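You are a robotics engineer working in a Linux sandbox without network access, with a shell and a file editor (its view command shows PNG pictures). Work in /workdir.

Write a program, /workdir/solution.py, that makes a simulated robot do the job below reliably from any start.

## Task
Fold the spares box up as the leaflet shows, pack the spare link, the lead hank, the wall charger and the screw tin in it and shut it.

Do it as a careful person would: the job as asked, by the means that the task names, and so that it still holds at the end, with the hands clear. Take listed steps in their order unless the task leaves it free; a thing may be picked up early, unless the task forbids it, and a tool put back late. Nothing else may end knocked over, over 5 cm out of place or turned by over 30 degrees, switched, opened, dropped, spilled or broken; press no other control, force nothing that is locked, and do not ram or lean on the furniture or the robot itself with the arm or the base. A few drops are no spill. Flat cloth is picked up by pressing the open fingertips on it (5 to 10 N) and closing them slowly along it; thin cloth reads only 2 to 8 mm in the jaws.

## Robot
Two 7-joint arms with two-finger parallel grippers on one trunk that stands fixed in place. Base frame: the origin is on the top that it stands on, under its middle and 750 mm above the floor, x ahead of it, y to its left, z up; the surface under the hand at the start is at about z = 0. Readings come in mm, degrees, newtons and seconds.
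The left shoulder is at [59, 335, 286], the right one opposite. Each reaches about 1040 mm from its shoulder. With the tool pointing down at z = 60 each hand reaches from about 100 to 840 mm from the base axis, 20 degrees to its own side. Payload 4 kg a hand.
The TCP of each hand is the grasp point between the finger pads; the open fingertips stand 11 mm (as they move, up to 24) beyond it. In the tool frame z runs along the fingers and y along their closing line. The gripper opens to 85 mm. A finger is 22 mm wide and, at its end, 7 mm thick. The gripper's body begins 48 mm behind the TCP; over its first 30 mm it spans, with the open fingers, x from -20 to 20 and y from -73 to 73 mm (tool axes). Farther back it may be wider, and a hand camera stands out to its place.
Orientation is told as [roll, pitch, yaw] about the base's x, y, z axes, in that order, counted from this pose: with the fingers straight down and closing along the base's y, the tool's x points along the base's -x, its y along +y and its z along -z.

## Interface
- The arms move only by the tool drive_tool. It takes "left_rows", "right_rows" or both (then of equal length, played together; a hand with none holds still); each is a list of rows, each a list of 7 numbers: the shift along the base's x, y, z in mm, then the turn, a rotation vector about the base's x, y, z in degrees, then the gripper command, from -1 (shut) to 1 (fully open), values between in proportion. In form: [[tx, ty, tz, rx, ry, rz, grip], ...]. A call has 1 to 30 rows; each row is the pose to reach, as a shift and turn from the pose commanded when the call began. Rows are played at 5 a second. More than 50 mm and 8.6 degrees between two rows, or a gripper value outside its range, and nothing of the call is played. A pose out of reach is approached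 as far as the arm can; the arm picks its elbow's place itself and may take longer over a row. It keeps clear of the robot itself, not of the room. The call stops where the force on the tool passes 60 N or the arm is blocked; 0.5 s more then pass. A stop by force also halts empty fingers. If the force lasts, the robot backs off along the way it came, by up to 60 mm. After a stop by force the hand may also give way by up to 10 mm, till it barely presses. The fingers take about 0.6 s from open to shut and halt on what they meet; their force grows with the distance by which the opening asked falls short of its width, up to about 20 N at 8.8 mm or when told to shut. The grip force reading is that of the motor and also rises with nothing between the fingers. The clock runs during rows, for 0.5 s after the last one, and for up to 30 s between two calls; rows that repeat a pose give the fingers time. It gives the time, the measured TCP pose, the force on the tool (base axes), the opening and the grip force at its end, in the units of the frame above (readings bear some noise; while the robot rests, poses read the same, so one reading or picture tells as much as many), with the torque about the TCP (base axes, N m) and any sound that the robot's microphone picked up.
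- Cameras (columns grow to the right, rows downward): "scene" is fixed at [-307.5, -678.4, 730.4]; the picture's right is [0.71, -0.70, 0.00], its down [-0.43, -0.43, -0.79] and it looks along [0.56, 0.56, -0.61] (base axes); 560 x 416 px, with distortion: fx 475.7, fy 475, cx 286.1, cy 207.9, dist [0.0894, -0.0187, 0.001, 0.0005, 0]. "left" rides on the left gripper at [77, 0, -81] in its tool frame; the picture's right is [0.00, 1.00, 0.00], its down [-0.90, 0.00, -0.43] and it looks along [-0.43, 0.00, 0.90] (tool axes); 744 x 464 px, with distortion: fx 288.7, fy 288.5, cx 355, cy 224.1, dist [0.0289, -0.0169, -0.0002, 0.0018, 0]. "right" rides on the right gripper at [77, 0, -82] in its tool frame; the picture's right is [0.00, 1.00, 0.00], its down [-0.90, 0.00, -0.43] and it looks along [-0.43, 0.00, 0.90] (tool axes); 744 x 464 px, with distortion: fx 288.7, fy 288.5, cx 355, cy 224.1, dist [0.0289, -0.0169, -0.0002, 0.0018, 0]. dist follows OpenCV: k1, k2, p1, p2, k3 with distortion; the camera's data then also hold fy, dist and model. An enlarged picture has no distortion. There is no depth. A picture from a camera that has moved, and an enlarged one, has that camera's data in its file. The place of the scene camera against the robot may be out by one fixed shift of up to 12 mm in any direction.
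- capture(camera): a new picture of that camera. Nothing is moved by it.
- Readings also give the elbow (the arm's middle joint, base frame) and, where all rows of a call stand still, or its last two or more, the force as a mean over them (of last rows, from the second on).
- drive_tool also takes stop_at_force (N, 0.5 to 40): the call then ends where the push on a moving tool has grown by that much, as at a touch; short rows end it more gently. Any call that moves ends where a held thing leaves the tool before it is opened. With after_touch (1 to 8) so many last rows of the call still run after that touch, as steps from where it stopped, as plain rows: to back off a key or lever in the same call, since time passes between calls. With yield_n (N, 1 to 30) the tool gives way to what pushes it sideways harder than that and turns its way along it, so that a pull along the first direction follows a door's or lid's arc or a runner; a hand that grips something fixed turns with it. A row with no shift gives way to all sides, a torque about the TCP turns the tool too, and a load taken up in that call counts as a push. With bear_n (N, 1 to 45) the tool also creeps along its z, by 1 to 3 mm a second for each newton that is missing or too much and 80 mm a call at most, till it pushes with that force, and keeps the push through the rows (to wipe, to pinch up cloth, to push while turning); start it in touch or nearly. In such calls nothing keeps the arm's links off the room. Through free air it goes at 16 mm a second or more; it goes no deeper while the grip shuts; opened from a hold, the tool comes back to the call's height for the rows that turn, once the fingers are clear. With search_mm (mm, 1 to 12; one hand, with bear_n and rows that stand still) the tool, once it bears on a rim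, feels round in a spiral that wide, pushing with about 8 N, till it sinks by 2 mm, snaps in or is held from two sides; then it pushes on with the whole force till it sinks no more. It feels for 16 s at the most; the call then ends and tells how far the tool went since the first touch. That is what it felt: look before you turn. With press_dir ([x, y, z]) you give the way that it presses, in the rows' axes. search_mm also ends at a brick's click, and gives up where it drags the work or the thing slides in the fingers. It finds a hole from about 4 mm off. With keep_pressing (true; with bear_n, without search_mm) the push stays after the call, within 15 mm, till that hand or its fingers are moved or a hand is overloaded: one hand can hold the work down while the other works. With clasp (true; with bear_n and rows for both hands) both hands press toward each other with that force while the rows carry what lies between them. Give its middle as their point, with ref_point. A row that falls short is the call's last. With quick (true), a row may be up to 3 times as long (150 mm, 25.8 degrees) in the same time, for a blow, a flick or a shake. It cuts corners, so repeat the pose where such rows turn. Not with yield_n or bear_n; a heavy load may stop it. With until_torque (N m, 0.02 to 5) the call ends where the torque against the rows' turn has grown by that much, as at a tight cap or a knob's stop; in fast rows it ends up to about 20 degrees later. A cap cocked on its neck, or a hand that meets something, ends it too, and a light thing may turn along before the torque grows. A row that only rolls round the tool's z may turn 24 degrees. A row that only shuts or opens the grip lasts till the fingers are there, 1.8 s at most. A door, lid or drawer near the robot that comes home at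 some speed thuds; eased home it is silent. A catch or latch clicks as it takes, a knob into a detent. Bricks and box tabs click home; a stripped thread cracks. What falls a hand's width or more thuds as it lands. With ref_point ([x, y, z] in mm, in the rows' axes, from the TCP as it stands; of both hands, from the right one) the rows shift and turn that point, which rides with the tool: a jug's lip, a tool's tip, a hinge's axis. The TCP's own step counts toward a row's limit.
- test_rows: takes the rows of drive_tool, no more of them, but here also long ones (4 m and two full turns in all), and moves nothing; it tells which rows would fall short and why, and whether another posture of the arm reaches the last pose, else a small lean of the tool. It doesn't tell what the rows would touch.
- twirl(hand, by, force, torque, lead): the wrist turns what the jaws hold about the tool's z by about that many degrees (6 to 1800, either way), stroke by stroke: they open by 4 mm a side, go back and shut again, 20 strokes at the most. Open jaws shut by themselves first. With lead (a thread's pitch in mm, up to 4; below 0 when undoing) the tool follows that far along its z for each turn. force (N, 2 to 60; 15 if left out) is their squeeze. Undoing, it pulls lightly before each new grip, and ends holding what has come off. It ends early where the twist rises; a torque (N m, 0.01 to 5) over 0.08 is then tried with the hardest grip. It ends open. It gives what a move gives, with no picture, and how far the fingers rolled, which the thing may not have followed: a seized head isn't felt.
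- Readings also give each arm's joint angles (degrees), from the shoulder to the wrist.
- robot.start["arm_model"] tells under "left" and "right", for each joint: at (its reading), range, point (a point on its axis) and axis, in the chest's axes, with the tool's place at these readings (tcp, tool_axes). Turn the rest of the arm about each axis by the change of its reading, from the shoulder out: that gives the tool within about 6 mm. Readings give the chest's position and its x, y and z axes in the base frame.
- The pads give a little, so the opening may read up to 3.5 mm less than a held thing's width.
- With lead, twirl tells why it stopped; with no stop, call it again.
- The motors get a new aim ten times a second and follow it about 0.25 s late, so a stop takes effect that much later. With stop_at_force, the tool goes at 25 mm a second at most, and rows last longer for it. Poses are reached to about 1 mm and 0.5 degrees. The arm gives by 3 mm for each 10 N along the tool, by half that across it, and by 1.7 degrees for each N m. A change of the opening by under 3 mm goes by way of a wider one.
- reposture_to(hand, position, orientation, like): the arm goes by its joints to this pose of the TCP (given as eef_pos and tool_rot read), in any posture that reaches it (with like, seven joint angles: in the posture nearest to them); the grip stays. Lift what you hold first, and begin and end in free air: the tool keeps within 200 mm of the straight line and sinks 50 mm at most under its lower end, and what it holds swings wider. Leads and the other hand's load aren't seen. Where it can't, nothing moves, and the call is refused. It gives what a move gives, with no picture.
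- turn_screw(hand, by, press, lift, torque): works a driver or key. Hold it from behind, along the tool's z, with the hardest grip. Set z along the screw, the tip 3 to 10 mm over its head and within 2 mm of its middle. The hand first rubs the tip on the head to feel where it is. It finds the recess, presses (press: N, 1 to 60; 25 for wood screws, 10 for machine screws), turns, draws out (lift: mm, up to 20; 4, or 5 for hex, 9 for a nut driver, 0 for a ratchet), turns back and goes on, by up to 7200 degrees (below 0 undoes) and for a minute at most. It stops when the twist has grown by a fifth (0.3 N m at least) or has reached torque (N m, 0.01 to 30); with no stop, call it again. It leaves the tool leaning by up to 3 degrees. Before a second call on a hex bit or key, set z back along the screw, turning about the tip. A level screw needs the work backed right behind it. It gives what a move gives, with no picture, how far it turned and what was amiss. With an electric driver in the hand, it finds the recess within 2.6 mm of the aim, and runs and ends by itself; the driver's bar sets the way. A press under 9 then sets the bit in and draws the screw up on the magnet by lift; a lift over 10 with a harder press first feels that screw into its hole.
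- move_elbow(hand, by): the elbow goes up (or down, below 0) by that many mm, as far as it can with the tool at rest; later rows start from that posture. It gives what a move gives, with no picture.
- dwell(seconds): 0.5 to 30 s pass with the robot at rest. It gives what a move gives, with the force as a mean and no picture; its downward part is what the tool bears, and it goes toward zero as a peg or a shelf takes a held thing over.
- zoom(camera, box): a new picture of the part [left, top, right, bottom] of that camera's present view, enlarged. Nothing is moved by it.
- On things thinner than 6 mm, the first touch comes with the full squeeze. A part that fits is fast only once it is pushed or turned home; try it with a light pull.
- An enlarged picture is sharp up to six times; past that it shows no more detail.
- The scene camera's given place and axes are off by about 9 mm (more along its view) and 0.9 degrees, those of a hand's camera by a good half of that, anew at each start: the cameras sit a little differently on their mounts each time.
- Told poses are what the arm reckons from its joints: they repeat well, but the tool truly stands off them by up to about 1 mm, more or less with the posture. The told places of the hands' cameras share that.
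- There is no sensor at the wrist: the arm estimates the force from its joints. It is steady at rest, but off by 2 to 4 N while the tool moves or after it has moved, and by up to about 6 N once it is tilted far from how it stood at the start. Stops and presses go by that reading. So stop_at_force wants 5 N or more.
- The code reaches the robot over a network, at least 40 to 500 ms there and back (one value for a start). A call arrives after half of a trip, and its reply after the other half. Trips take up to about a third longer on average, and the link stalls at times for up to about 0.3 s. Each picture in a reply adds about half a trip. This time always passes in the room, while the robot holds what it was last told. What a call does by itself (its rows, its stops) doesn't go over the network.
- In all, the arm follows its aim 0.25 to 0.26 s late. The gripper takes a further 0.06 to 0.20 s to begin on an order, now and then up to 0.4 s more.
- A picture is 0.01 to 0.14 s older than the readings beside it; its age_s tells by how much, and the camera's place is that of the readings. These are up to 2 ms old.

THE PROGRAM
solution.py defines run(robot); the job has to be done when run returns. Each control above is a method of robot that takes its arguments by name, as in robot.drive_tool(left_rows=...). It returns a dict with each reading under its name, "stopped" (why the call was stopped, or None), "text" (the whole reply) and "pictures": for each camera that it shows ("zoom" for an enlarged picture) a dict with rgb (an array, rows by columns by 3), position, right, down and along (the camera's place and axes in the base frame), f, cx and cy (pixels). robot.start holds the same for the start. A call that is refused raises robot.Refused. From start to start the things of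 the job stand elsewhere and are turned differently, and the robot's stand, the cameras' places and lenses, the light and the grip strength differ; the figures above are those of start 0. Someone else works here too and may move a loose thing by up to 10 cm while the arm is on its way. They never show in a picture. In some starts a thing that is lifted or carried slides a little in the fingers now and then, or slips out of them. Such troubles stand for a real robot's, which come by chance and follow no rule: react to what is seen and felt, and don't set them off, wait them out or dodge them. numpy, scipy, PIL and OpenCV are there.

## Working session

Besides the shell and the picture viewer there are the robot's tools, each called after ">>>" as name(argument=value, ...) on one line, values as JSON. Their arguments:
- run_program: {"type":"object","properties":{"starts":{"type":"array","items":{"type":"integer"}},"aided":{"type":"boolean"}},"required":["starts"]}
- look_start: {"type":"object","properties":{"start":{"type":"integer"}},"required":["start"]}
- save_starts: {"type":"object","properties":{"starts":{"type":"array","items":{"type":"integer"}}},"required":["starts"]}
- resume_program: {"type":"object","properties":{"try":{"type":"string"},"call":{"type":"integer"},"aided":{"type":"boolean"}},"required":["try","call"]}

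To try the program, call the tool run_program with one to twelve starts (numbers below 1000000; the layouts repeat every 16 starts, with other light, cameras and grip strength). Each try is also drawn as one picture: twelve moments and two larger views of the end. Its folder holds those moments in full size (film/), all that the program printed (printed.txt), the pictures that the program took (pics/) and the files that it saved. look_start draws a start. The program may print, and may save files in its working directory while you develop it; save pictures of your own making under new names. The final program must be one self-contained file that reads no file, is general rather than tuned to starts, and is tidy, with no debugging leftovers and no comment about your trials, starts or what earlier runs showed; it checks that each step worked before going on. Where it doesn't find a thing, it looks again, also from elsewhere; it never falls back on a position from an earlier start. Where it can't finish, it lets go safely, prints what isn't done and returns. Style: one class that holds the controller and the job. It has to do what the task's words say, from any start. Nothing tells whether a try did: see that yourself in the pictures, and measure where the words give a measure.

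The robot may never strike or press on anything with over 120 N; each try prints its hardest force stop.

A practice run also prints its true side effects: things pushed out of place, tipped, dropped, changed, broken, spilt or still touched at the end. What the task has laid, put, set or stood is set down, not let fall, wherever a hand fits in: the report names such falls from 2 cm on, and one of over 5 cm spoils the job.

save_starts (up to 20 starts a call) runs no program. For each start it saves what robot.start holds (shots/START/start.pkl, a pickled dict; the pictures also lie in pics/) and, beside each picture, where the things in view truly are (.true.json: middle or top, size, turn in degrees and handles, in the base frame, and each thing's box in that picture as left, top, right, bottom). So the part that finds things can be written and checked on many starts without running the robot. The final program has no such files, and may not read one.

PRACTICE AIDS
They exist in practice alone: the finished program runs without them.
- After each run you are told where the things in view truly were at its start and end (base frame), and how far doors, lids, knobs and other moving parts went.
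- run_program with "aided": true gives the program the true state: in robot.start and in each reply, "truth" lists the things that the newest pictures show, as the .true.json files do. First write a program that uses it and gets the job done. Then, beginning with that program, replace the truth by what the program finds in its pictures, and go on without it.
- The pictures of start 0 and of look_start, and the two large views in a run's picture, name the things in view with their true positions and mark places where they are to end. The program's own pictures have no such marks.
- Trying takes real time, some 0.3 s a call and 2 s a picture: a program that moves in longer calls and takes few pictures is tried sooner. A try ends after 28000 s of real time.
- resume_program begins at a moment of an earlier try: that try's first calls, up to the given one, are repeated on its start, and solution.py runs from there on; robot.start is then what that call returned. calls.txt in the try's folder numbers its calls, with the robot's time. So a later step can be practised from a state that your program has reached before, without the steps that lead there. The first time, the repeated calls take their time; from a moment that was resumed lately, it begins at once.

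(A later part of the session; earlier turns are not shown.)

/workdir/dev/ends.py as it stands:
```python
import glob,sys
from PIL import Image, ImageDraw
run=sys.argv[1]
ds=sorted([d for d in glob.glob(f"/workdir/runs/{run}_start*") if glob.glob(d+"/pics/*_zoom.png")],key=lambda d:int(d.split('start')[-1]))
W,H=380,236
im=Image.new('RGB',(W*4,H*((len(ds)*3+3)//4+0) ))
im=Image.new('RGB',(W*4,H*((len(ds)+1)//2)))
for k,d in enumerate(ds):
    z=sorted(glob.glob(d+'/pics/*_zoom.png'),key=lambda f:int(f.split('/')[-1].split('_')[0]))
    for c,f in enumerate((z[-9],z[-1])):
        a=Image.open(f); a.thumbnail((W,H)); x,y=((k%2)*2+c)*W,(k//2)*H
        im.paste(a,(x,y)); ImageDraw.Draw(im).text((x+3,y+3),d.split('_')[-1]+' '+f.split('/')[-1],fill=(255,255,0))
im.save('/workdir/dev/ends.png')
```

View /workdir/dev/ends.png

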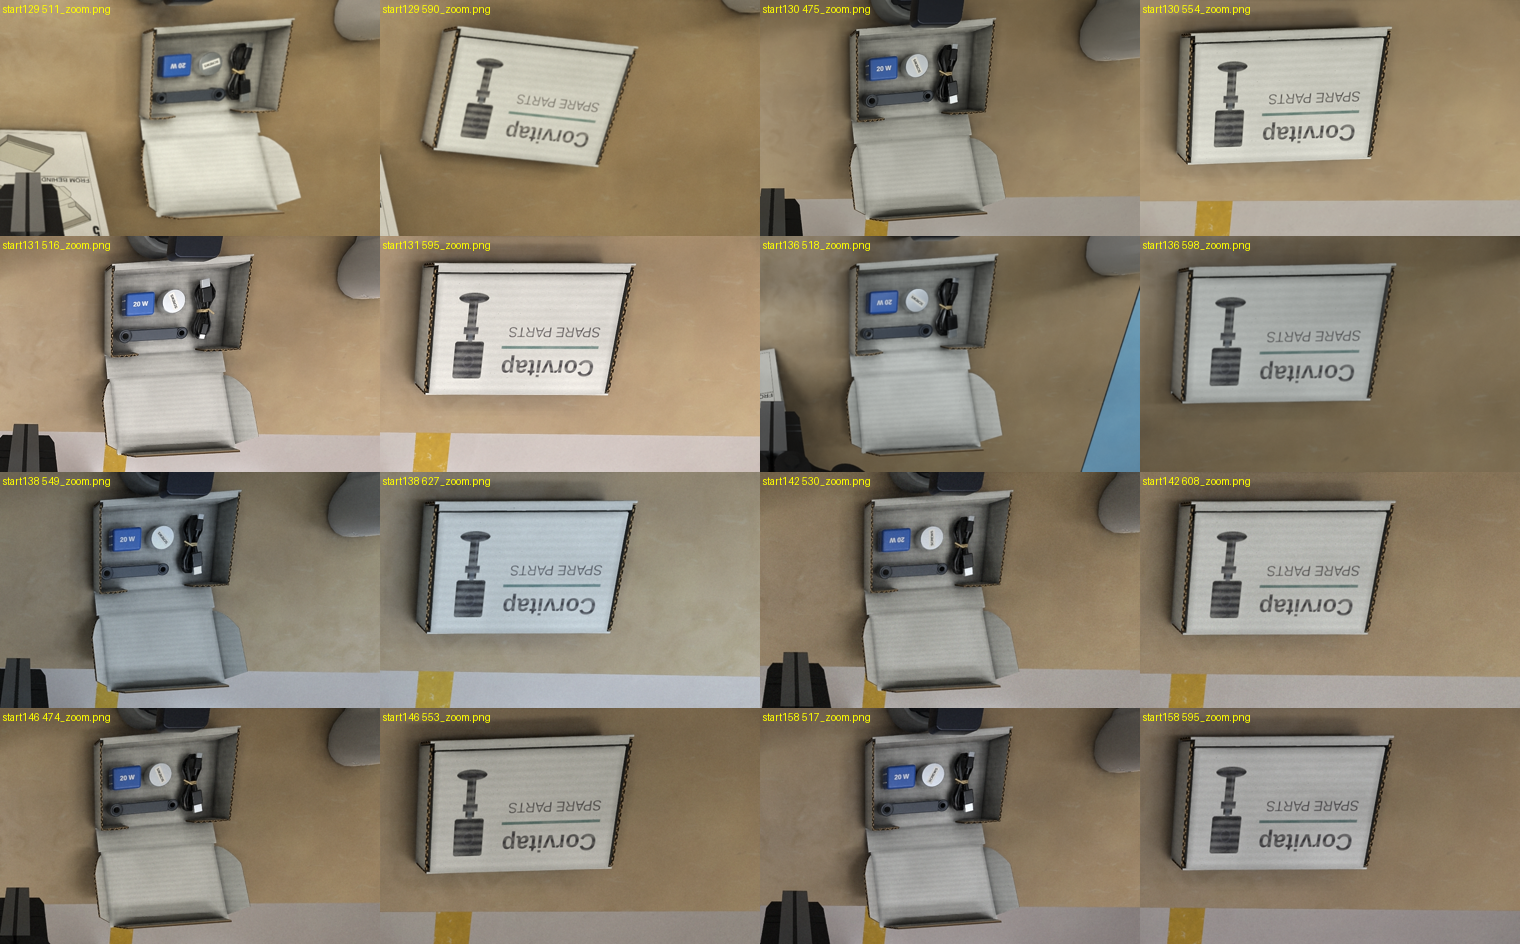

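>>> run_program(starts=[128,132,133,134,135,137,139,140])

```text
start 128: the program ran to its end; ended at 1235 s after 510 calls; force stops 0; side effects: none; picture: runs/094_start128/film.png
truly, at the start (base frame, mm): spares box middle [169.0, -8.0, 2.0], turned -86.0 degrees; spare link middle [83.0, 185.0, 8.0], turned 21.0 degrees; spares box inside top [171.0, -8.0, 3.0], turned -86.0 degrees; lead hank middle [213.0, 215.0, 11.0], turned -23.0 degrees; wall charger middle [30.0, -215.0, 11.0], turned -66.0 degrees; spares box left lid wing middle [331.0, 109.0, 2.0], turned to 0.0 degrees (shut 90.0, open 0.0); spares box lid flap middle [411.0, 8.0, 2.0], turned to 0.0 degrees (shut 90.0, open 0.0); spares box lid middle [335.0, 3.0, 2.0], turned to -0.0 degrees (shut 90.0, open 0.0); spares box left back ear middle [246.0, 113.0, 2.0], turned to 0.0 degrees (shut 90.0, open 0.0); spares box back wall middle [255.0, -2.0, 2.0], turned to -0.0 degrees (shut 90.0, open 0.0); box leaflet middle [352.0, -423.0, 133.0], turned -91.0 degrees; spares box right lid wing middle [344.0, -103.0, 2.0], turned to 0.0 degrees (shut 90.0, open 0.0); spares box left side middle [162.0, 108.0, 2.0], turned to 0.0 degrees (shut 90.0, open 0.0); spares box right back ear middle [261.0, -118.0, 2.0], turned to 0.0 degrees (shut 90.0, open 0.0); spares box right side middle [176.0, -123.0, 2.0], turned to 0.0 degrees (shut 90.0, open 0.0); spares box left front ear middle [75.0, 102.0, 2.0], turned to 0.0 degrees (shut 90.0, open 0.0)
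truly, at the end (base frame, mm): spares box middle [210.0, 36.0, 2.0], turned -90.0 degrees; spares box inside top [212.0, 36.0, 3.0], turned -90.0 degrees; spares box left lid wing middle [211.0, 128.0, 25.0], turned to 86.9 degrees (shut 90.0, open 0.0); spares box left side middle [209.0, 132.0, 21.0], turned to 89.3 degrees (shut 90.0, open 0.0); spares box lid middle [214.0, 36.0, 39.0], turned to 90.1 degrees (shut 90.0, open 0.0); spares box right lid wing middle [213.0, -57.0, 25.0], turned to 86.8 degrees (shut 90.0, open 0.0); spares box right side middle [211.0, -61.0, 21.0], turned to 89.1 degrees (shut 90.0, open 0.0); spares box wall top middle [146.0, 35.0, 40.0], turned to 90.9 degrees (shut 90.0, open 0.0); spares box lid flap middle [153.0, 35.0, 23.0], turned to 90.9 degrees (shut 90.0, open 0.0); spares box right back ear middle [273.0, -39.0, 21.0], turned to 90.3 degrees (shut 90.0, open 0.0); spares box right front ear middle [147.0, -38.0, 21.0], turned to 89.5 degrees (shut 90.0, open 0.0); spares box inner wall middle [150.0, 35.0, 21.0], turned to 88.1 degrees (shut 90.0, open 0.0); spares box back wall middle [276.0, 36.0, 21.0], turned to 90.7 degrees (shut 90.0, open 0.0); spares box front wall middle [143.0, 35.0, 21.0], turned to 89.2 degrees (shut 90.0, open 0.0); box leaflet middle [352.0, -423.0, 133.0], turned -91.0 degrees
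truly, parts that move: spares box left lid wing turns from 90 (shut) to 0 (open) degrees: 0 at the start, 0 to 99 on the way, 86.9 at the end; spares box lid flap turns from 90 (shut) to 0 (open) degrees: 0 at the start, -0.1 to 172 on the way, 90.9 at the end; spares box lid turns from 90 (shut) to 0 (open) degrees: -0 at the start, -0.2 to 90.1 on the way, 90.1 at the end; spares box left back ear turns from 90 (shut) to 0 (open) degrees: 0 at the start, -78.3 to 172 on the way, 90.1 at the end; spares box back wall turns from 90 (shut) to 0 (open) degrees: -0 at the start, -0.7 to 90.7 on the way, 90.7 at the end; spares box right lid wing turns from 90 (shut) to 0 (open) degrees: 0 at the start, 0 to 87.3 on the way, 86.8 at the end; spares box left side turns from 90 (shut) to 0 (open) degrees: 0 at the start, 0 to 160.8 on the way, 89.3 at the end; spares box right back ear turns from 90 (shut) to 0 (open) degrees: 0 at the start, -77.8 to 172 on the way, 90.3 at the end
The box is folded, packed and shut.

start 132: the program ran to its end; ended at 1259 s after 535 calls; force stops 1, the hardest at 60 N; side effects: none; picture: runs/094_start132/film.png
truly, at the start (base frame, mm): spares box middle [197.0, -7.0, 2.0], turned -102.0 degrees; lead hank middle [154.0, 215.0, 11.0], turned -15.0 degrees; screw tin middle [186.0, -190.0, 9.0], turned -91.0 degrees; box leaflet middle [357.0, -409.0, 133.0], turned -82.0 degrees; spares box left lid wing middle [384.0, 61.0, 2.0], turned to 0.0 degrees (shut 90.0, open 0.0); spares box left back ear middle [304.0, 88.0, 2.0], turned to 0.0 degrees (shut 90.0, open 0.0); spares box right lid wing middle [340.0, -146.0, 2.0], turned to 0.0 degrees (shut 90.0, open 0.0); spares box lid middle [360.0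, -42.0, 2.0], turned to -0.0 degrees (shut 90.0, open 0.0); spares box lid flap middle [434.0, -58.0, 2.0], turned to 0.0 degrees (shut 90.0, open 0.0); spares box right back ear middle [256.0, -138.0, 2.0], turned to 0.0 degrees (shut 90.0, open 0.0); spares box left side middle [221.0, 106.0, 2.0], turned to 0.0 degrees (shut 90.0, open 0.0); spares box back wall middle [281.0, -25.0, 2.0], turned to -0.0 degrees (shut 90.0, open 0.0); spares box right side middle [173.0, -120.0, 2.0], turned to 0.0 degrees (shut 90.0, open 0.0); spares box left front ear middle [136.0, 124.0, 2.0], turned to 0.0 degrees (shut 90.0, open 0.0)
truly, at the end (base frame, mm): spares box middle [188.0, 33.0, 2.0], turned -96.0 degrees; spares box inside top [189.0, 33.0, 3.0], turned -96.0 degrees; spares box left lid wing middle [200.0, 125.0, 25.0], turned to 86.9 degrees (shut 90.0, open 0.0); spares box left side middle [199.0, 129.0, 21.0], turned to 89.3 degrees (shut 90.0, open 0.0); spares box lid middle [192.0, 32.0, 39.0], turned to 90.1 degrees (shut 90.0, open 0.0); spares box right lid wing middle [179.0, -59.0, 25.0], turned to 86.9 degrees (shut 90.0, open 0.0); spares box right side middle [177.0, -63.0, 21.0], turned to 89.3 degrees (shut 90.0, open 0.0); spares box wall top middle [125.0, 40.0, 39.0], turned to 92.3 degrees (shut 90.0, open 0.0); spares box right back ear middle [242.0, -49.0, 21.0], turned to 90.1 degrees (shut 90.0, open 0.0); spares box lid flap middle [132.0, 39.0, 23.0], turned to 90.7 degrees (shut 90.0, open 0.0); spares box back wall middle [254.0, 25.0, 21.0], turned to 90.7 degrees (shut 90.0, open 0.0); spares box inner wall middle [128.0, 40.0, 21.0], turned to 86.7 degrees (shut 90.0, open 0.0); spares box front wall middle [121.0, 40.0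, 21.0], turned to 89.2 degrees (shut 90.0, open 0.0); box leaflet middle [357.0, -409.0, 133.0], turned -82.0 degrees; spares box right front ear middle [116.0, -33.0, 21.0], turned to 89.5 degrees (shut 90.0, open 0.0)
truly, parts that move: spares box left lid wing turns from 90 (shut) to 0 (open) degrees: 0 at the start, 0 to 100.3 on the way, 86.9 at the end; spares box left back ear turns from 90 (shut) to 0 (open) degrees: 0 at the start, -71.8 to 172 on the way, 90.1 at the end; spares box right lid wing turns from 90 (shut) to 0 (open) degrees: 0 at the start, 0 to 89.4 on the way, 86.9 at the end; spares box lid turns from 90 (shut) to 0 (open) degrees: -0 at the start, -0.2 to 90.1 on the way, 90.1 at the end; spares box lid flap turns from 90 (shut) to 0 (open) degrees: 0 at the start, -0.2 to 172 on the way, 90.7 at the end; spares box right back ear turns from 90 (shut) to 0 (open) degrees: 0 at the start, -78.6 to 172 on the way, 90.1 at the end; spares box left side turns from 90 (shut) to 0 (open) degrees: 0 at the start, 0 to 159.8 on the way, 89.3 at the end; spares box back wall turns from 90 (shut) to 0 (open) degrees: -0 at the start, -0.8 to 90.7 on the way, 90.7 at the end
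While trying to shut the lid: stopped in row 4 (left hand): the force on the tool passed its limit at 60 N (the readings are from after the stop); the commanded pose is now the measured one.
The box is folded, packed and shut.

start 133: the program ran to its end; ended at 1220 s after 532 calls; force stops 0; side effects: none; picture: runs/094_start133/film.png
truly, at the start (base frame, mm): spares box middle [164.0, -36.0, 2.0], turned -86.0 degrees; spare link middle [17.0, 155.0, 8.0], turned -31.0 degrees; spares box inside top [166.0, -36.0, 3.0], turned -86.0 degrees; lead hank middle [310.0, 140.0, 11.0], turned 21.0 degrees; wall charger middle [10.0, -181.0, 11.0], turned -79.0 degrees; screw tin middle [208.0, -211.0, 9.0], turned -80.0 degrees; spares box left lid wing middle [325.0, 81.0, 2.0], turned to 0.0 degrees (shut 90.0, open 0.0); spares box lid flap middle [406.0, -20.0, 2.0], turned to 0.0 degrees (shut 90.0, open 0.0); spares box lid middle [330.0, -25.0, 2.0], turned to -0.0 degrees (shut 90.0, open 0.0); box leaflet middle [358.0, -374.0, 133.0], turned -88.0 degrees; spares box left back ear middle [241.0, 84.0, 2.0], turned to 0.0 degrees (shut 90.0, open 0.0); spares box back wall middle [249.0, -30.0, 2.0], turned to -0.0 degrees (shut 90.0, open 0.0); spares box right lid wing middle [340.0, -131.0, 2.0], turned to 0.0 degrees (shut 90.0, open 0.0); spares box left side middle [156.0, 79.0, 2.0], turned to 0.0 degrees (shut 90.0, open 0.0); spares box right back ear middle [257.0, -146.0, 2.0], turned to 0.0 degrees (shut 90.0, open 0.0); spares box right side middle [172.0, -152.0, 2.0], turned to 0.0 degrees (shut 90.0, open 0.0)
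truly, at the end (base frame, mm): spares box middle [200.0, 37.0, 2.0], turned -89.0 degrees; spares box inside top [202.0, 37.0, 3.0], turned -89.0 degrees; spares box left lid wing middle [201.0, 130.0, 25.0], turned to 86.8 degrees (shut 90.0, open 0.0); spares box left side middle [199.0, 134.0, 21.0], turned to 88.8 degrees (shut 90.0, open 0.0); spares box lid middle [205.0, 37.0, 39.0], turned to 89.9 degrees (shut 90.0, open 0.0); spares box right lid wing middle [203.0, -56.0, 25.0], turned to 86.9 degrees (shut 90.0, open 0.0); spares box right side middle [201.0, -60.0, 21.0], turned to 89.3 degrees (shut 90.0, open 0.0); spares box wall top middle [137.0, 36.0, 40.0], turned to 88.1 degrees (shut 90.0, open 0.0); box leaflet middle [358.0, -374.0, 133.0], turned -88.0 degrees; spares box back wall middle [266.0, 38.0, 21.0], turned to 90.7 degrees (shut 90.0, open 0.0); spares box lid flap middle [144.0, 36.0, 23.0], turned to 90.8 degrees (shut 90.0, open 0.0); spares box right back ear middle [264.0, -37.0, 21.0], turned to 90.1 degrees (shut 90.0, open 0.0); spares box inner wall middle [140.0, 36.0, 21.0], turned to 90.8 degrees (shut 90.0, open 0.0); spares box right front ear middle [138.0, -37.0, 21.0], turned to 89.5 degrees (shut 90.0, open 0.0); spares box front wall middle [133.0, 36.0, 21.0], turned to 89.2 degrees (shut 90.0, open 0.0)
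truly, parts that move: spares box left lid wing turns from 90 (shut) to 0 (open) degrees: 0 at the start, 0 to 92.7 on the way, 86.8 at the end; spares box lid flap turns from 90 (shut) to 0 (open) degrees: 0 at the start, 0 to 172 on the way, 90.8 at the end; spares box lid turns from 90 (shut) to 0 (open) degrees: -0 at the start, -0.2 to 89.9 on the way, 89.9 at the end; spares box left back ear turns from 90 (shut) to 0 (open) degrees: 0 at the start, -78.3 to 172 on the way, 90 at the end; spares box back wall turns from 90 (shut) to 0 (open) degrees: -0 at the start, -0.6 to 90.7 on the way, 90.7 at the end; spares box right lid wing turns from 90 (shut) to 0 (open) degrees: 0 at the start, 0 to 97.3 on the way, 86.9 at the end; spares box left side turns from 90 (shut) to 0 (open) degrees: 0 at the start, 0 to 160.7 on the way, 88.8 at the end; spares box right back ear turns from 90 (shut) to 0 (open) degrees: 0 at the start, -69 to 172 on the way, 90.1 at the end
The box is folded, packed and shut.

start 134: the program ran to its end; ended at 1358 s after 545 calls; force stops 0; side effects: none; picture: runs/094_start134/film.png
truly, at the start (base frame, mm): spares box middle [188.0, -25.0, 2.0], turned -79.0 degrees; spare link middle [23.0, 146.0, 8.0], turned 6.0 degrees; spares box inside top [189.0, -24.0, 3.0], turned -79.0 degrees; lead hank middle [211.0, 175.0, 11.0], turned 20.0 degrees; wall charger middle [30.0, -238.0, 11.0], turned -109.0 degrees; screw tin middle [181.0, -270.0, 9.0], turned -112.0 degrees; box leaflet middle [327.0, -409.0, 133.0], turned -91.0 degrees; spares box lid middle [351.0, 6.0, 2.0], turned to -0.0 degrees (shut 90.0, open 0.0); spares box right back ear middle [293.0, -122.0, 2.0], turned to 0.0 degrees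 (shut 90.0, open 0.0); spares box lid flap middle [426.0, 20.0, 2.0], turned to 0.0 degrees (shut 90.0, open 0.0); spares box right side middle [209.0, -138.0, 2.0], turned to 0.0 degrees (shut 90.0, open 0.0); spares box right lid wing middle [373.0, -98.0, 2.0], turned to 0.0 degrees (shut 90.0, open 0.0); spares box back wall middle [272.0, -9.0, 2.0], turned to -0.0 degrees (shut 90.0, open 0.0); spares box left lid wing middle [334.0, 111.0, 2.0], turned to 0.0 degrees (shut 90.0, open 0.0); spares box left back ear middle [250.0, 104.0, 2.0], turned to 0.0 degrees (shut 90.0, open 0.0); spares box left side middle [166.0, 89.0, 2.0], turned to 0.0 degrees (shut 90.0, open 0.0)
truly, at the end (base frame, mm): spares box middle [200.0, 37.0, 2.0], turned -88.0 degrees; spares box inside top [202.0, 37.0, 3.0], turned -88.0 degrees; spares box left lid wing middle [199.0, 130.0, 25.0], turned to 86.7 degrees (shut 90.0, open 0.0); spares box left side middle [197.0, 134.0, 21.0], turned to 88.8 degrees (shut 90.0, open 0.0); spares box lid middle [204.0, 37.0, 39.0], turned to 89.8 degrees (shut 90.0, open 0.0); spares box right lid wing middle [205.0, -56.0, 25.0], turned to 86.9 degrees (shut 90.0, open 0.0); spares box right side middle [203.0, -60.0, 21.0], turned to 89.4 degrees (shut 90.0, open 0.0); spares box wall top middle [136.0, 35.0, 40.0], turned to 87.6 degrees (shut 90.0, open 0.0); box leaflet middle [327.0, -409.0, 133.0], turned -91.0 degrees; spares box back wall middle [266.0, 39.0, 21.0], turned to 90.7 degrees (shut 90.0, open 0.0); spares box lid flap middle [144.0, 35.0, 24.0], turned to 91.2 degrees (shut 90.0, open 0.0); spares box right back ear middle [265.0, -36.0, 21.0], turned to 90.1 degrees (shut 90.0, open 0.0); spares box right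 front ear middle [139.0, -38.0, 21.0], turned to 89.5 degrees (shut 90.0, open 0.0); spares box inner wall middle [140.0, 35.0, 21.0], turned to 91.3 degrees (shut 90.0, open 0.0); spares box front wall middle [133.0, 35.0, 21.0], turned to 89.2 degrees (shut 90.0, open 0.0)
truly, parts that move: spares box lid turns from 90 (shut) to 0 (open) degrees: -0 at the start, -0.1 to 89.8 on the way, 89.8 at the end; spares box right back ear turns from 90 (shut) to 0 (open) degrees: 0 at the start, -77.4 to 172 on the way, 90.1 at the end; spares box lid flap turns from 90 (shut) to 0 (open) degrees: 0 at the start, -0.1 to 172 on the way, 91.2 at the end; spares box right side turns from 90 (shut) to 0 (open) degrees: 0 at the start, 0 to 160.7 on the way, 89.4 at the end; spares box right lid wing turns from 90 (shut) to 0 (open) degrees: 0 at the start, 0 to 98.5 on the way, 86.9 at the end; spares box back wall turns from 90 (shut) to 0 (open) degrees: -0 at the start, -0.6 to 90.7 on the way, 90.7 at the end; spares box left lid wing turns from 90 (shut) to 0 (open) degrees: 0 at the start, 0 to 87 on the way, 86.7 at the end; spares box left back ear turns from 90 (shut) to 0 (open) degrees: 0 at the start, -70.8 to 172 on the way, 90.4 at the end
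The box is folded, packed and shut.

start 135: the program ran to its end; ended at 1207 s after 515 calls; force stops 0; side effects: none; picture: runs/094_start135/film.png
truly, at the start (base frame, mm): spares box middle [188.0, 3.0, 2.0], turned -80.0 degrees; spare link middle [84.0, 210.0, 8.0], turned -21.0 degrees; spares box inside top [189.0, 3.0, 3.0], turned -80.0 degrees; lead hank middle [200.0, 197.0, 11.0], turned -1.0 degrees; wall charger middle [36.0, -210.0, 11.0], turned -76.0 degrees; box leaflet middle [358.0, -408.0, 133.0], turned -90.0 degrees; spares box left lid wing middle [337.0, 135.0, 2.0], turned to 0.0 degrees (shut 90.0, open 0.0); spares box lid flap middle [427.0, 43.0, 2.0], turned to 0.0 degrees (shut 90.0, open 0.0); spares box lid middle [352.0, 30.0, 2.0], turned to -0.0 degrees (shut 90.0, open 0.0); spares box right lid wing middle [372.0, -74.0, 2.0], turned to 0.0 degrees (shut 90.0, open 0.0); spares box right back ear middle [291.0, -97.0, 2.0], turned to 0.0 degrees (shut 90.0, open 0.0); spares box left back ear middle [252.0, 130.0, 2.0], turned to 0.0 degrees (shut 90.0, open 0.0); spares box back wall middle [272.0, 17.0, 2.0], turned to -0.0 degrees (shut 90.0, open 0.0); spares box right side middle [207.0, -111.0, 2.0], turned to 0.0 degrees (shut 90.0, open 0.0); spares box left side middle [169.0, 117.0, 2.0], turned to 0.0 degrees (shut 90.0, open 0.0)
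truly, at the end (base frame, mm): spares box middle [201.0, 35.0, 2.0], turned -90.0 degrees; spares box inside top [203.0, 35.0, 3.0], turned -90.0 degrees; spares box left lid wing middle [203.0, 128.0, 25.0], turned to 86.8 degrees (shut 90.0, open 0.0); spares box left side middle [201.0, 132.0, 21.0], turned to 88.8 degrees (shut 90.0, open 0.0); spares box lid middle [206.0, 35.0, 39.0], turned to 89.9 degrees (shut 90.0, open 0.0); spares box right lid wing middle [203.0, -57.0, 25.0], turned to 86.9 degrees (shut 90.0, open 0.0); spares box right side middle [201.0, -61.0, 21.0], turned to 89.3 degrees (shut 90.0, open 0.0); spares box wall top middle [138.0, 35.0, 40.0], turned to 87.7 degrees (shut 90.0, open 0.0); spares box right back ear middle [264.0, -40.0, 21.0], turned to 90.3 degrees (shut 90.0, open 0.0); spares box lid flap middle [145.0, 35.0, 24.0], turned to 90.8 degrees (shut 90.0, open 0.0); spares box back wall middle [268.0, 35.0, 21.0], turned to 90.7 degrees (shut 90.0, open 0.0); spares box right front ear middle [138.0, -38.0, 21.0], turned to 89.5 degrees (shut 90.0, open 0.0); spares box inner wall middle [141.0, 35.0, 21.0], turned to 91.2 degrees (shut 90.0, open 0.0); spares box front wall middle [134.0, 35.0, 21.0], turned to 89.2 degrees (shut 90.0, open 0.0); box leaflet middle [358.0, -408.0, 133.0], turned -90.0 degrees
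truly, parts that move: spares box left lid wing turns from 90 (shut) to 0 (open) degrees: 0 at the start, -0.1 to 98.7 on the way, 86.8 at the end; spares box lid flap turns from 90 (shut) to 0 (open) degrees: 0 at the start, -0.1 to 172 on the way, 90.8 at the end; spares box lid turns from 90 (shut) to 0 (open) degrees: -0 at the start, -0.3 to 89.9 on the way, 89.9 at the end; spares box right lid wing turns from 90 (shut) to 0 (open) degrees: 0 at the start, 0 to 88.6 on the way, 86.9 at the end; spares box right back ear turns from 90 (shut) to 0 (open) degrees: 0 at the start, -72.7 to 172 on the way, 90.3 at the end; spares box left back ear turns from 90 (shut) to 0 (open) degrees: 0 at the start, -78.6 to 172 on the way, 90.1 at the end; spares box back wall turns from 90 (shut) to 0 (open) degrees: -0 at the start, -0.5 to 90.7 on the way, 90.7 at the end; spares box right side turns from 90 (shut) to 0 (open) degrees: 0 at the start, 0 to 160 on the way, 89.3 at the end
The box is folded, packed and shut.

start 137: the program ran to its end; ended at 1232 s after 546 calls; force stops 0; side effects: none; picture: runs/094_start137/film.png
truly, at the start (base frame, mm): spares box middle [200.0, -16.0, 2.0], turned -96.0 degrees; spare link middle [132.0, 222.0, 8.0], turned 3.0 degrees; spares box inside top [201.0, -16.0, 3.0], turned -96.0 degrees; lead hank middle [270.0, 171.0, 11.0], turned -3.0 degrees; wall charger middle [55.0, -198.0, 11.0], turned -120.0 degrees; box leaflet middle [368.0, -372.0, 133.0], turned -87.0 degrees; spares box left lid wing middle [379.0, 72.0, 2.0], turned to 0.0 degrees (shut 90.0, open 0.0); spares box left back ear middle [296.0, 90.0, 2.0], turned to 0.0 degrees (shut 90.0, open 0.0); spares box right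 lid wing middle [357.0, -139.0, 2.0], turned to 0.0 degrees (shut 90.0, open 0.0); spares box lid flap middle [441.0, -41.0, 2.0], turned to 0.0 degrees (shut 90.0, open 0.0); spares box lid middle [365.0, -33.0, 2.0], turned to -0.0 degrees (shut 90.0, open 0.0); spares box right back ear middle [272.0, -140.0, 2.0], turned to 0.0 degrees (shut 90.0, open 0.0); spares box left side middle [212.0, 99.0, 2.0], turned to 0.0 degrees (shut 90.0, open 0.0); spares box back wall middle [285.0, -25.0, 2.0], turned to -0.0 degrees (shut 90.0, open 0.0); spares box right side middle [188.0, -131.0, 2.0], turned to 0.0 degrees (shut 90.0, open 0.0); spares box left front ear middle [125.0, 108.0, 2.0], turned to 0.0 degrees (shut 90.0, open 0.0)
truly, at the end (base frame, mm): spares box middle [200.0, 37.0, 2.0], turned -89.0 degrees; spares box inside top [202.0, 37.0, 3.0], turned -89.0 degrees; spares box left lid wing middle [200.0, 129.0, 25.0], turned to 86.8 degrees (shut 90.0, open 0.0); spares box left side middle [198.0, 134.0, 21.0], turned to 88.8 degrees (shut 90.0, open 0.0); spares box lid middle [204.0, 37.0, 39.0], turned to 89.9 degrees (shut 90.0, open 0.0); spares box right lid wing middle [204.0, -56.0, 25.0], turned to 86.8 degrees (shut 90.0, open 0.0); spares box right side middle [202.0, -60.0, 21.0], turned to 89.1 degrees (shut 90.0, open 0.0); spares box wall top middle [136.0, 35.0, 40.0], turned to 88.3 degrees (shut 90.0, open 0.0); box leaflet middle [368.0, -372.0, 133.0], turned -87.0 degrees; spares box back wall middle [266.0, 38.0, 21.0], turned to 90.7 degrees (shut 90.0, open 0.0); spares box lid flap middle [143.0, 35.0, 24.0], turned to 90.5 degrees (shut 90.0, open 0.0); spares box right back ear middle [265.0, -37.0, 21.0], turned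 to 90.1 degrees (shut 90.0, open 0.0); spares box inner wall middle [140.0, 35.0, 21.0], turned to 90.6 degrees (shut 90.0, open 0.0); spares box right front ear middle [138.0, -38.0, 21.0], turned to 89.5 degrees (shut 90.0, open 0.0); spares box front wall middle [133.0, 35.0, 21.0], turned to 89.2 degrees (shut 90.0, open 0.0)
truly, parts that move: spares box left lid wing turns from 90 (shut) to 0 (open) degrees: 0 at the start, 0 to 92.1 on the way, 86.8 at the end; spares box left back ear turns from 90 (shut) to 0 (open) degrees: 0 at the start, -72.1 to 172 on the way, 90.1 at the end; spares box right lid wing turns from 90 (shut) to 0 (open) degrees: 0 at the start, 0 to 98.1 on the way, 86.8 at the end; spares box lid flap turns from 90 (shut) to 0 (open) degrees: 0 at the start, 0 to 172 on the way, 90.5 at the end; spares box lid turns from 90 (shut) to 0 (open) degrees: -0 at the start, -0.3 to 89.9 on the way, 89.9 at the end; spares box right back ear turns from 90 (shut) to 0 (open) degrees: 0 at the start, -68 to 172 on the way, 90.1 at the end; spares box left side turns from 90 (shut) to 0 (open) degrees: 0 at the start, 0 to 159.9 on the way, 88.8 at the end; spares box back wall turns from 90 (shut) to 0 (open) degrees: -0 at the start, -0.3 to 90.7 on the way, 90.7 at the end
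The box is folded, packed and shut.

start 139: the program ran to its end; ended at 1236 s after 546 calls; force stops 0; side effects: none; picture: runs/094_start139/film.png
truly, at the start (base frame, mm): spares box middle [146.0, 15.0, 2.0], turned -83.0 degrees; spare link middle [41.0, 173.0, 8.0], turned 7.0 degrees; spares box inside top [148.0, 15.0, 3.0], turned -83.0 degrees; lead hank middle [166.0, 214.0, 11.0], turned -7.0 degrees; wall charger middle [105.0, -193.0, 11.0], turned -102.0 degrees; screw tin middle [182.0, -175.0, 9.0], turned -86.0 degrees; spares box left lid wing middle [301.0, 141.0, 2.0], turned to 0.0 degrees (shut 90.0, open 0.0); spares box lid flap middle [387.0, 45.0, 2.0], turned to 0.0 degrees (shut 90.0, open 0.0); spares box right lid wing middle [327.0, -69.0, 2.0], turned to 0.0 degrees (shut 90.0, open 0.0); spares box lid middle [311.0, 36.0, 2.0], turned to -0.0 degrees (shut 90.0, open 0.0); spares box left back ear middle [216.0, 140.0, 2.0], turned to 0.0 degrees (shut 90.0, open 0.0); box leaflet middle [360.0, -401.0, 133.0], turned -93.0 degrees; spares box right back ear middle [245.0, -89.0, 2.0], turned to 0.0 degrees (shut 90.0, open 0.0); spares box back wall middle [232.0, 26.0, 2.0], turned to -0.0 degrees (shut 90.0, open 0.0); spares box left side middle [132.0, 130.0, 2.0], turned to 0.0 degrees (shut 90.0, open 0.0); spares box right side middle [161.0, -100.0, 2.0], turned to 0.0 degrees (shut 90.0, open 0.0)
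truly, at the end (base frame, mm): spares box middle [202.0, 35.0, 2.0], turned -89.0 degrees; spares box inside top [203.0, 35.0, 3.0], turned -89.0 degrees; spares box left lid wing middle [203.0, 127.0, 25.0], turned to 86.8 degrees (shut 90.0, open 0.0); spares box left side middle [201.0, 132.0, 21.0], turned to 88.8 degrees (shut 90.0, open 0.0); spares box lid middle [206.0, 35.0, 39.0], turned to 89.9 degrees (shut 90.0, open 0.0); spares box right lid wing middle [205.0, -58.0, 25.0], turned to 86.8 degrees (shut 90.0, open 0.0); spares box right side middle [202.0, -62.0, 21.0], turned to 89.2 degrees (shut 90.0, open 0.0); spares box wall top middle [138.0, 34.0, 40.0], turned to 88.4 degrees (shut 90.0, open 0.0); spares box right back ear middle [265.0, -40.0, 21.0], turned to 90.1 degrees (shut 90.0, open 0.0); spares box lid flap middle [145.0, 34.0, 23.0], turned to 90.4 degrees (shut 90.0, open 0.0); spares box back wall middle [268.0, 35.0, 21.0], turned to 90.7 degrees (shut 90.0, open 0.0); spares box right front ear middle [139.0, -39.0, 21.0], turned to 89.5 degrees (shut 90.0, open 0.0); spares box inner wall middle [142.0, 34.0, 21.0], turned to 90.5 degrees (shut 90.0, open 0.0); spares box front wall middle [135.0, 34.0, 21.0], turned to 89.2 degrees (shut 90.0, open 0.0); box leaflet middle [360.0, -401.0, 133.0], turned -93.0 degrees
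truly, parts that move: spares box left lid wing turns from 90 (shut) to 0 (open) degrees: 0 at the start, 0 to 95.8 on the way, 86.8 at the end; spares box lid flap turns from 90 (shut) to 0 (open) degrees: 0 at the start, 0 to 172 on the way, 90.4 at the end; spares box right lid wing turns from 90 (shut) to 0 (open) degrees: 0 at the start, 0 to 94 on the way, 86.8 at the end; spares box lid turns from 90 (shut) to 0 (open) degrees: -0 at the start, -0.3 to 89.9 on the way, 89.9 at the end; spares box left back ear turns from 90 (shut) to 0 (open) degrees: 0 at the start, -74.4 to 172 on the way, 90 at the end; spares box right back ear turns from 90 (shut) to 0 (open) degrees: 0 at the start, -78.6 to 172 on the way, 90.1 at the end; spares box back wall turns from 90 (shut) to 0 (open) degrees: -0 at the start, -0.6 to 90.7 on the way, 90.7 at the end; spares box left side turns from 90 (shut) to 0 (open) degrees: 0 at the start, 0 to 160.4 on the way, 88.8 at the end
While trying to fold the inner wall: an arm cannot reach its pose.
The box is folded, packed and shut.

start 140: the program ran to its end; ended at 1114 s after 529 calls; force stops 0; side effects: none; picture: runs/094_start140/film.png
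truly, at the start (base frame, mm): spares box middle [139.0, -44.0, 2.0], turned -91.0 degrees; spare link middle [150.0, 220.0, 8.0], turned -2.0 degrees; spares box inside top [141.0, -44.0, 3.0], turned -91.0 degrees; lead hank middle [212.0, 143.0, 11.0], turned 4.0 degrees; wall charger middle [32.0, -234.0, 11.0], turned -65.0 degrees; box leaflet middle [350.0, -401.0, 133.0], turned -89.0 degrees; spares box lid flap middle [382.0, -48.0, 2.0], turned to 0.0 degrees (shut 90.0, open 0.0); spares box left lid wing middle [310.0, 59.0, 2.0], turned to 0.0 degrees (shut 90.0, open 0.0); spares box lid middle [306.0, -47.0, 2.0], turned to -0.0 degrees (shut 90.0, open 0.0); spares box right lid wing middle [306.0, -153.0, 2.0], turned to 0.0 degrees (shut 90.0, open 0.0); spares box left back ear middle [226.0, 70.0, 2.0], turned to 0.0 degrees (shut 90.0, open 0.0); spares box back wall middle [225.0, -45.0, 2.0], turned to -0.0 degrees (shut 90.0, open 0.0); spares box right back ear middle [222.0, -161.0, 2.0], turned to 0.0 degrees (shut 90.0, open 0.0); spares box left side middle [141.0, 72.0, 2.0], turned to 0.0 degrees (shut 90.0, open 0.0); spares box right side middle [138.0, -160.0, 2.0], turned to 0.0 degrees (shut 90.0, open 0.0); spares box front wall middle [54.0, -43.0, 2.0], turned to -0.0 degrees (shut 90.0, open 0.0)
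truly, at the end (base frame, mm): spares box middle [199.0, 35.0, 2.0], turned -90.0 degrees; spares box inside top [200.0, 35.0, 3.0], turned -90.0 degrees; spares box left lid wing middle [200.0, 127.0, 25.0], turned to 86.8 degrees (shut 90.0, open 0.0); spares box left side middle [198.0, 131.0, 21.0], turned to 88.8 degrees (shut 90.0, open 0.0); spares box lid middle [203.0, 35.0, 39.0], turned to 89.9 degrees (shut 90.0, open 0.0); spares box right lid wing middle [202.0, -58.0, 25.0], turned to 86.9 degrees (shut 90.0, open 0.0); spares box right side middle [199.0, -62.0, 21.0], turned to 89.2 degrees (shut 90.0, open 0.0); spares box wall top middle [135.0, 34.0, 40.0], turned to 87.5 degrees (shut 90.0, open 0.0); spares box right back ear middle [262.0, -40.0, 21.0], turned to 90.1 degrees (shut 90.0, open 0.0); spares box back wall middle [265.0, 35.0, 21.0], turned to 90.7 degrees (shut 90.0, open 0.0); spares box lid flap middle [142.0, 34.0, 23.0], turned to 90.4 degrees (shut 90.0, open 0.0); box leaflet middle [350.0, -401.0, 133.0], turned -89.0 degrees; spares box right front ear middle [136.0, -39.0, 21.0], turned to 89.5 degrees (shut 90.0, open 0.0); spares box inner wall middle [139.0, 34.0, 21.0], turned to 91.4 degrees (shut 90.0, open 0.0); spares box front wall middle [132.0, 34.0, 21.0], turned to 89.2 degrees (shut 90.0, open 0.0)
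truly, parts that move: spares box lid flap turns from 90 (shut) to 0 (open) degrees: 0 at the start, -0.4 to 172 on the way, 90.4 at the end; spares box left lid wing turns from 90 (shut) to 0 (open) degrees: 0 at the start, 0 to 98.6 on the way, 86.8 at the end; spares box lid turns from 90 (shut) to 0 (open) degrees: -0 at the start, -0.2 to 89.9 on the way, 89.9 at the end; spares box right lid wing turns from 90 (shut) to 0 (open) degrees: 0 at the start, 0 to 88.7 on the way, 86.9 at the end; spares box left back ear turns from 90 (shut) to 0 (open) degrees: 0 at the start, -75.1 to 172 on the way, 90 at the end; spares box back wall turns from 90 (shut) to 0 (open) degrees: -0 at the start, -0.3 to 90.7 on the way, 90.7 at the end; spares box right back ear turns from 90 (shut) to 0 (open) degrees: 0 at the start, -77.6 to 172 on the way, 90.1 at the end; spares box left side turns from 90 (shut) to 0 (open) degrees: 0 at the start, 0 to 160.4 on the way, 88.8 at the end
The box is folded, packed and shut.
```

```bash
cd /workdir; python3 dev/ends.py 094; grep -n -i "force on\|stopped" runs/094_start132/calls.txt | tail -5; tail -30 runs/094_start132/calls.txt | cut -c1-200
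```

```text
506 1203.8 s drive_tool
507 1206.5 s drive_tool
508 1208.9 s drive_tool
509 1211.8 s reposture_to
510 1214.0 s drive_tool
511 1216.3 s reposture_to
512 1216.5 s capture
513 1216.8 s capture
514 1217.1 s zoom
515 1217.5 s zoom
516 1221.4 s reposture_to
517 1222.5 s drive_tool
518 1222.8 s capture
519 1225.0 s drive_tool
520 1225.9 s drive_tool
521 1229.4 s reposture_to
522 1230.9 s drive_tool
523 1233.6 s drive_tool
524 1235.3 s drive_tool
525 1237.5 s drive_tool
526 1239.2 s drive_tool
527 1240.8 s drive_tool
528 1244.3 s reposture_to
529 1245.8 s drive_tool
530 1248.6 s reposture_to
531 1257.3 s dwell
532 1257.5 s capture
533 1257.8 s capture
534 1258.2 s zoom
535 1258.5 s zoom
```

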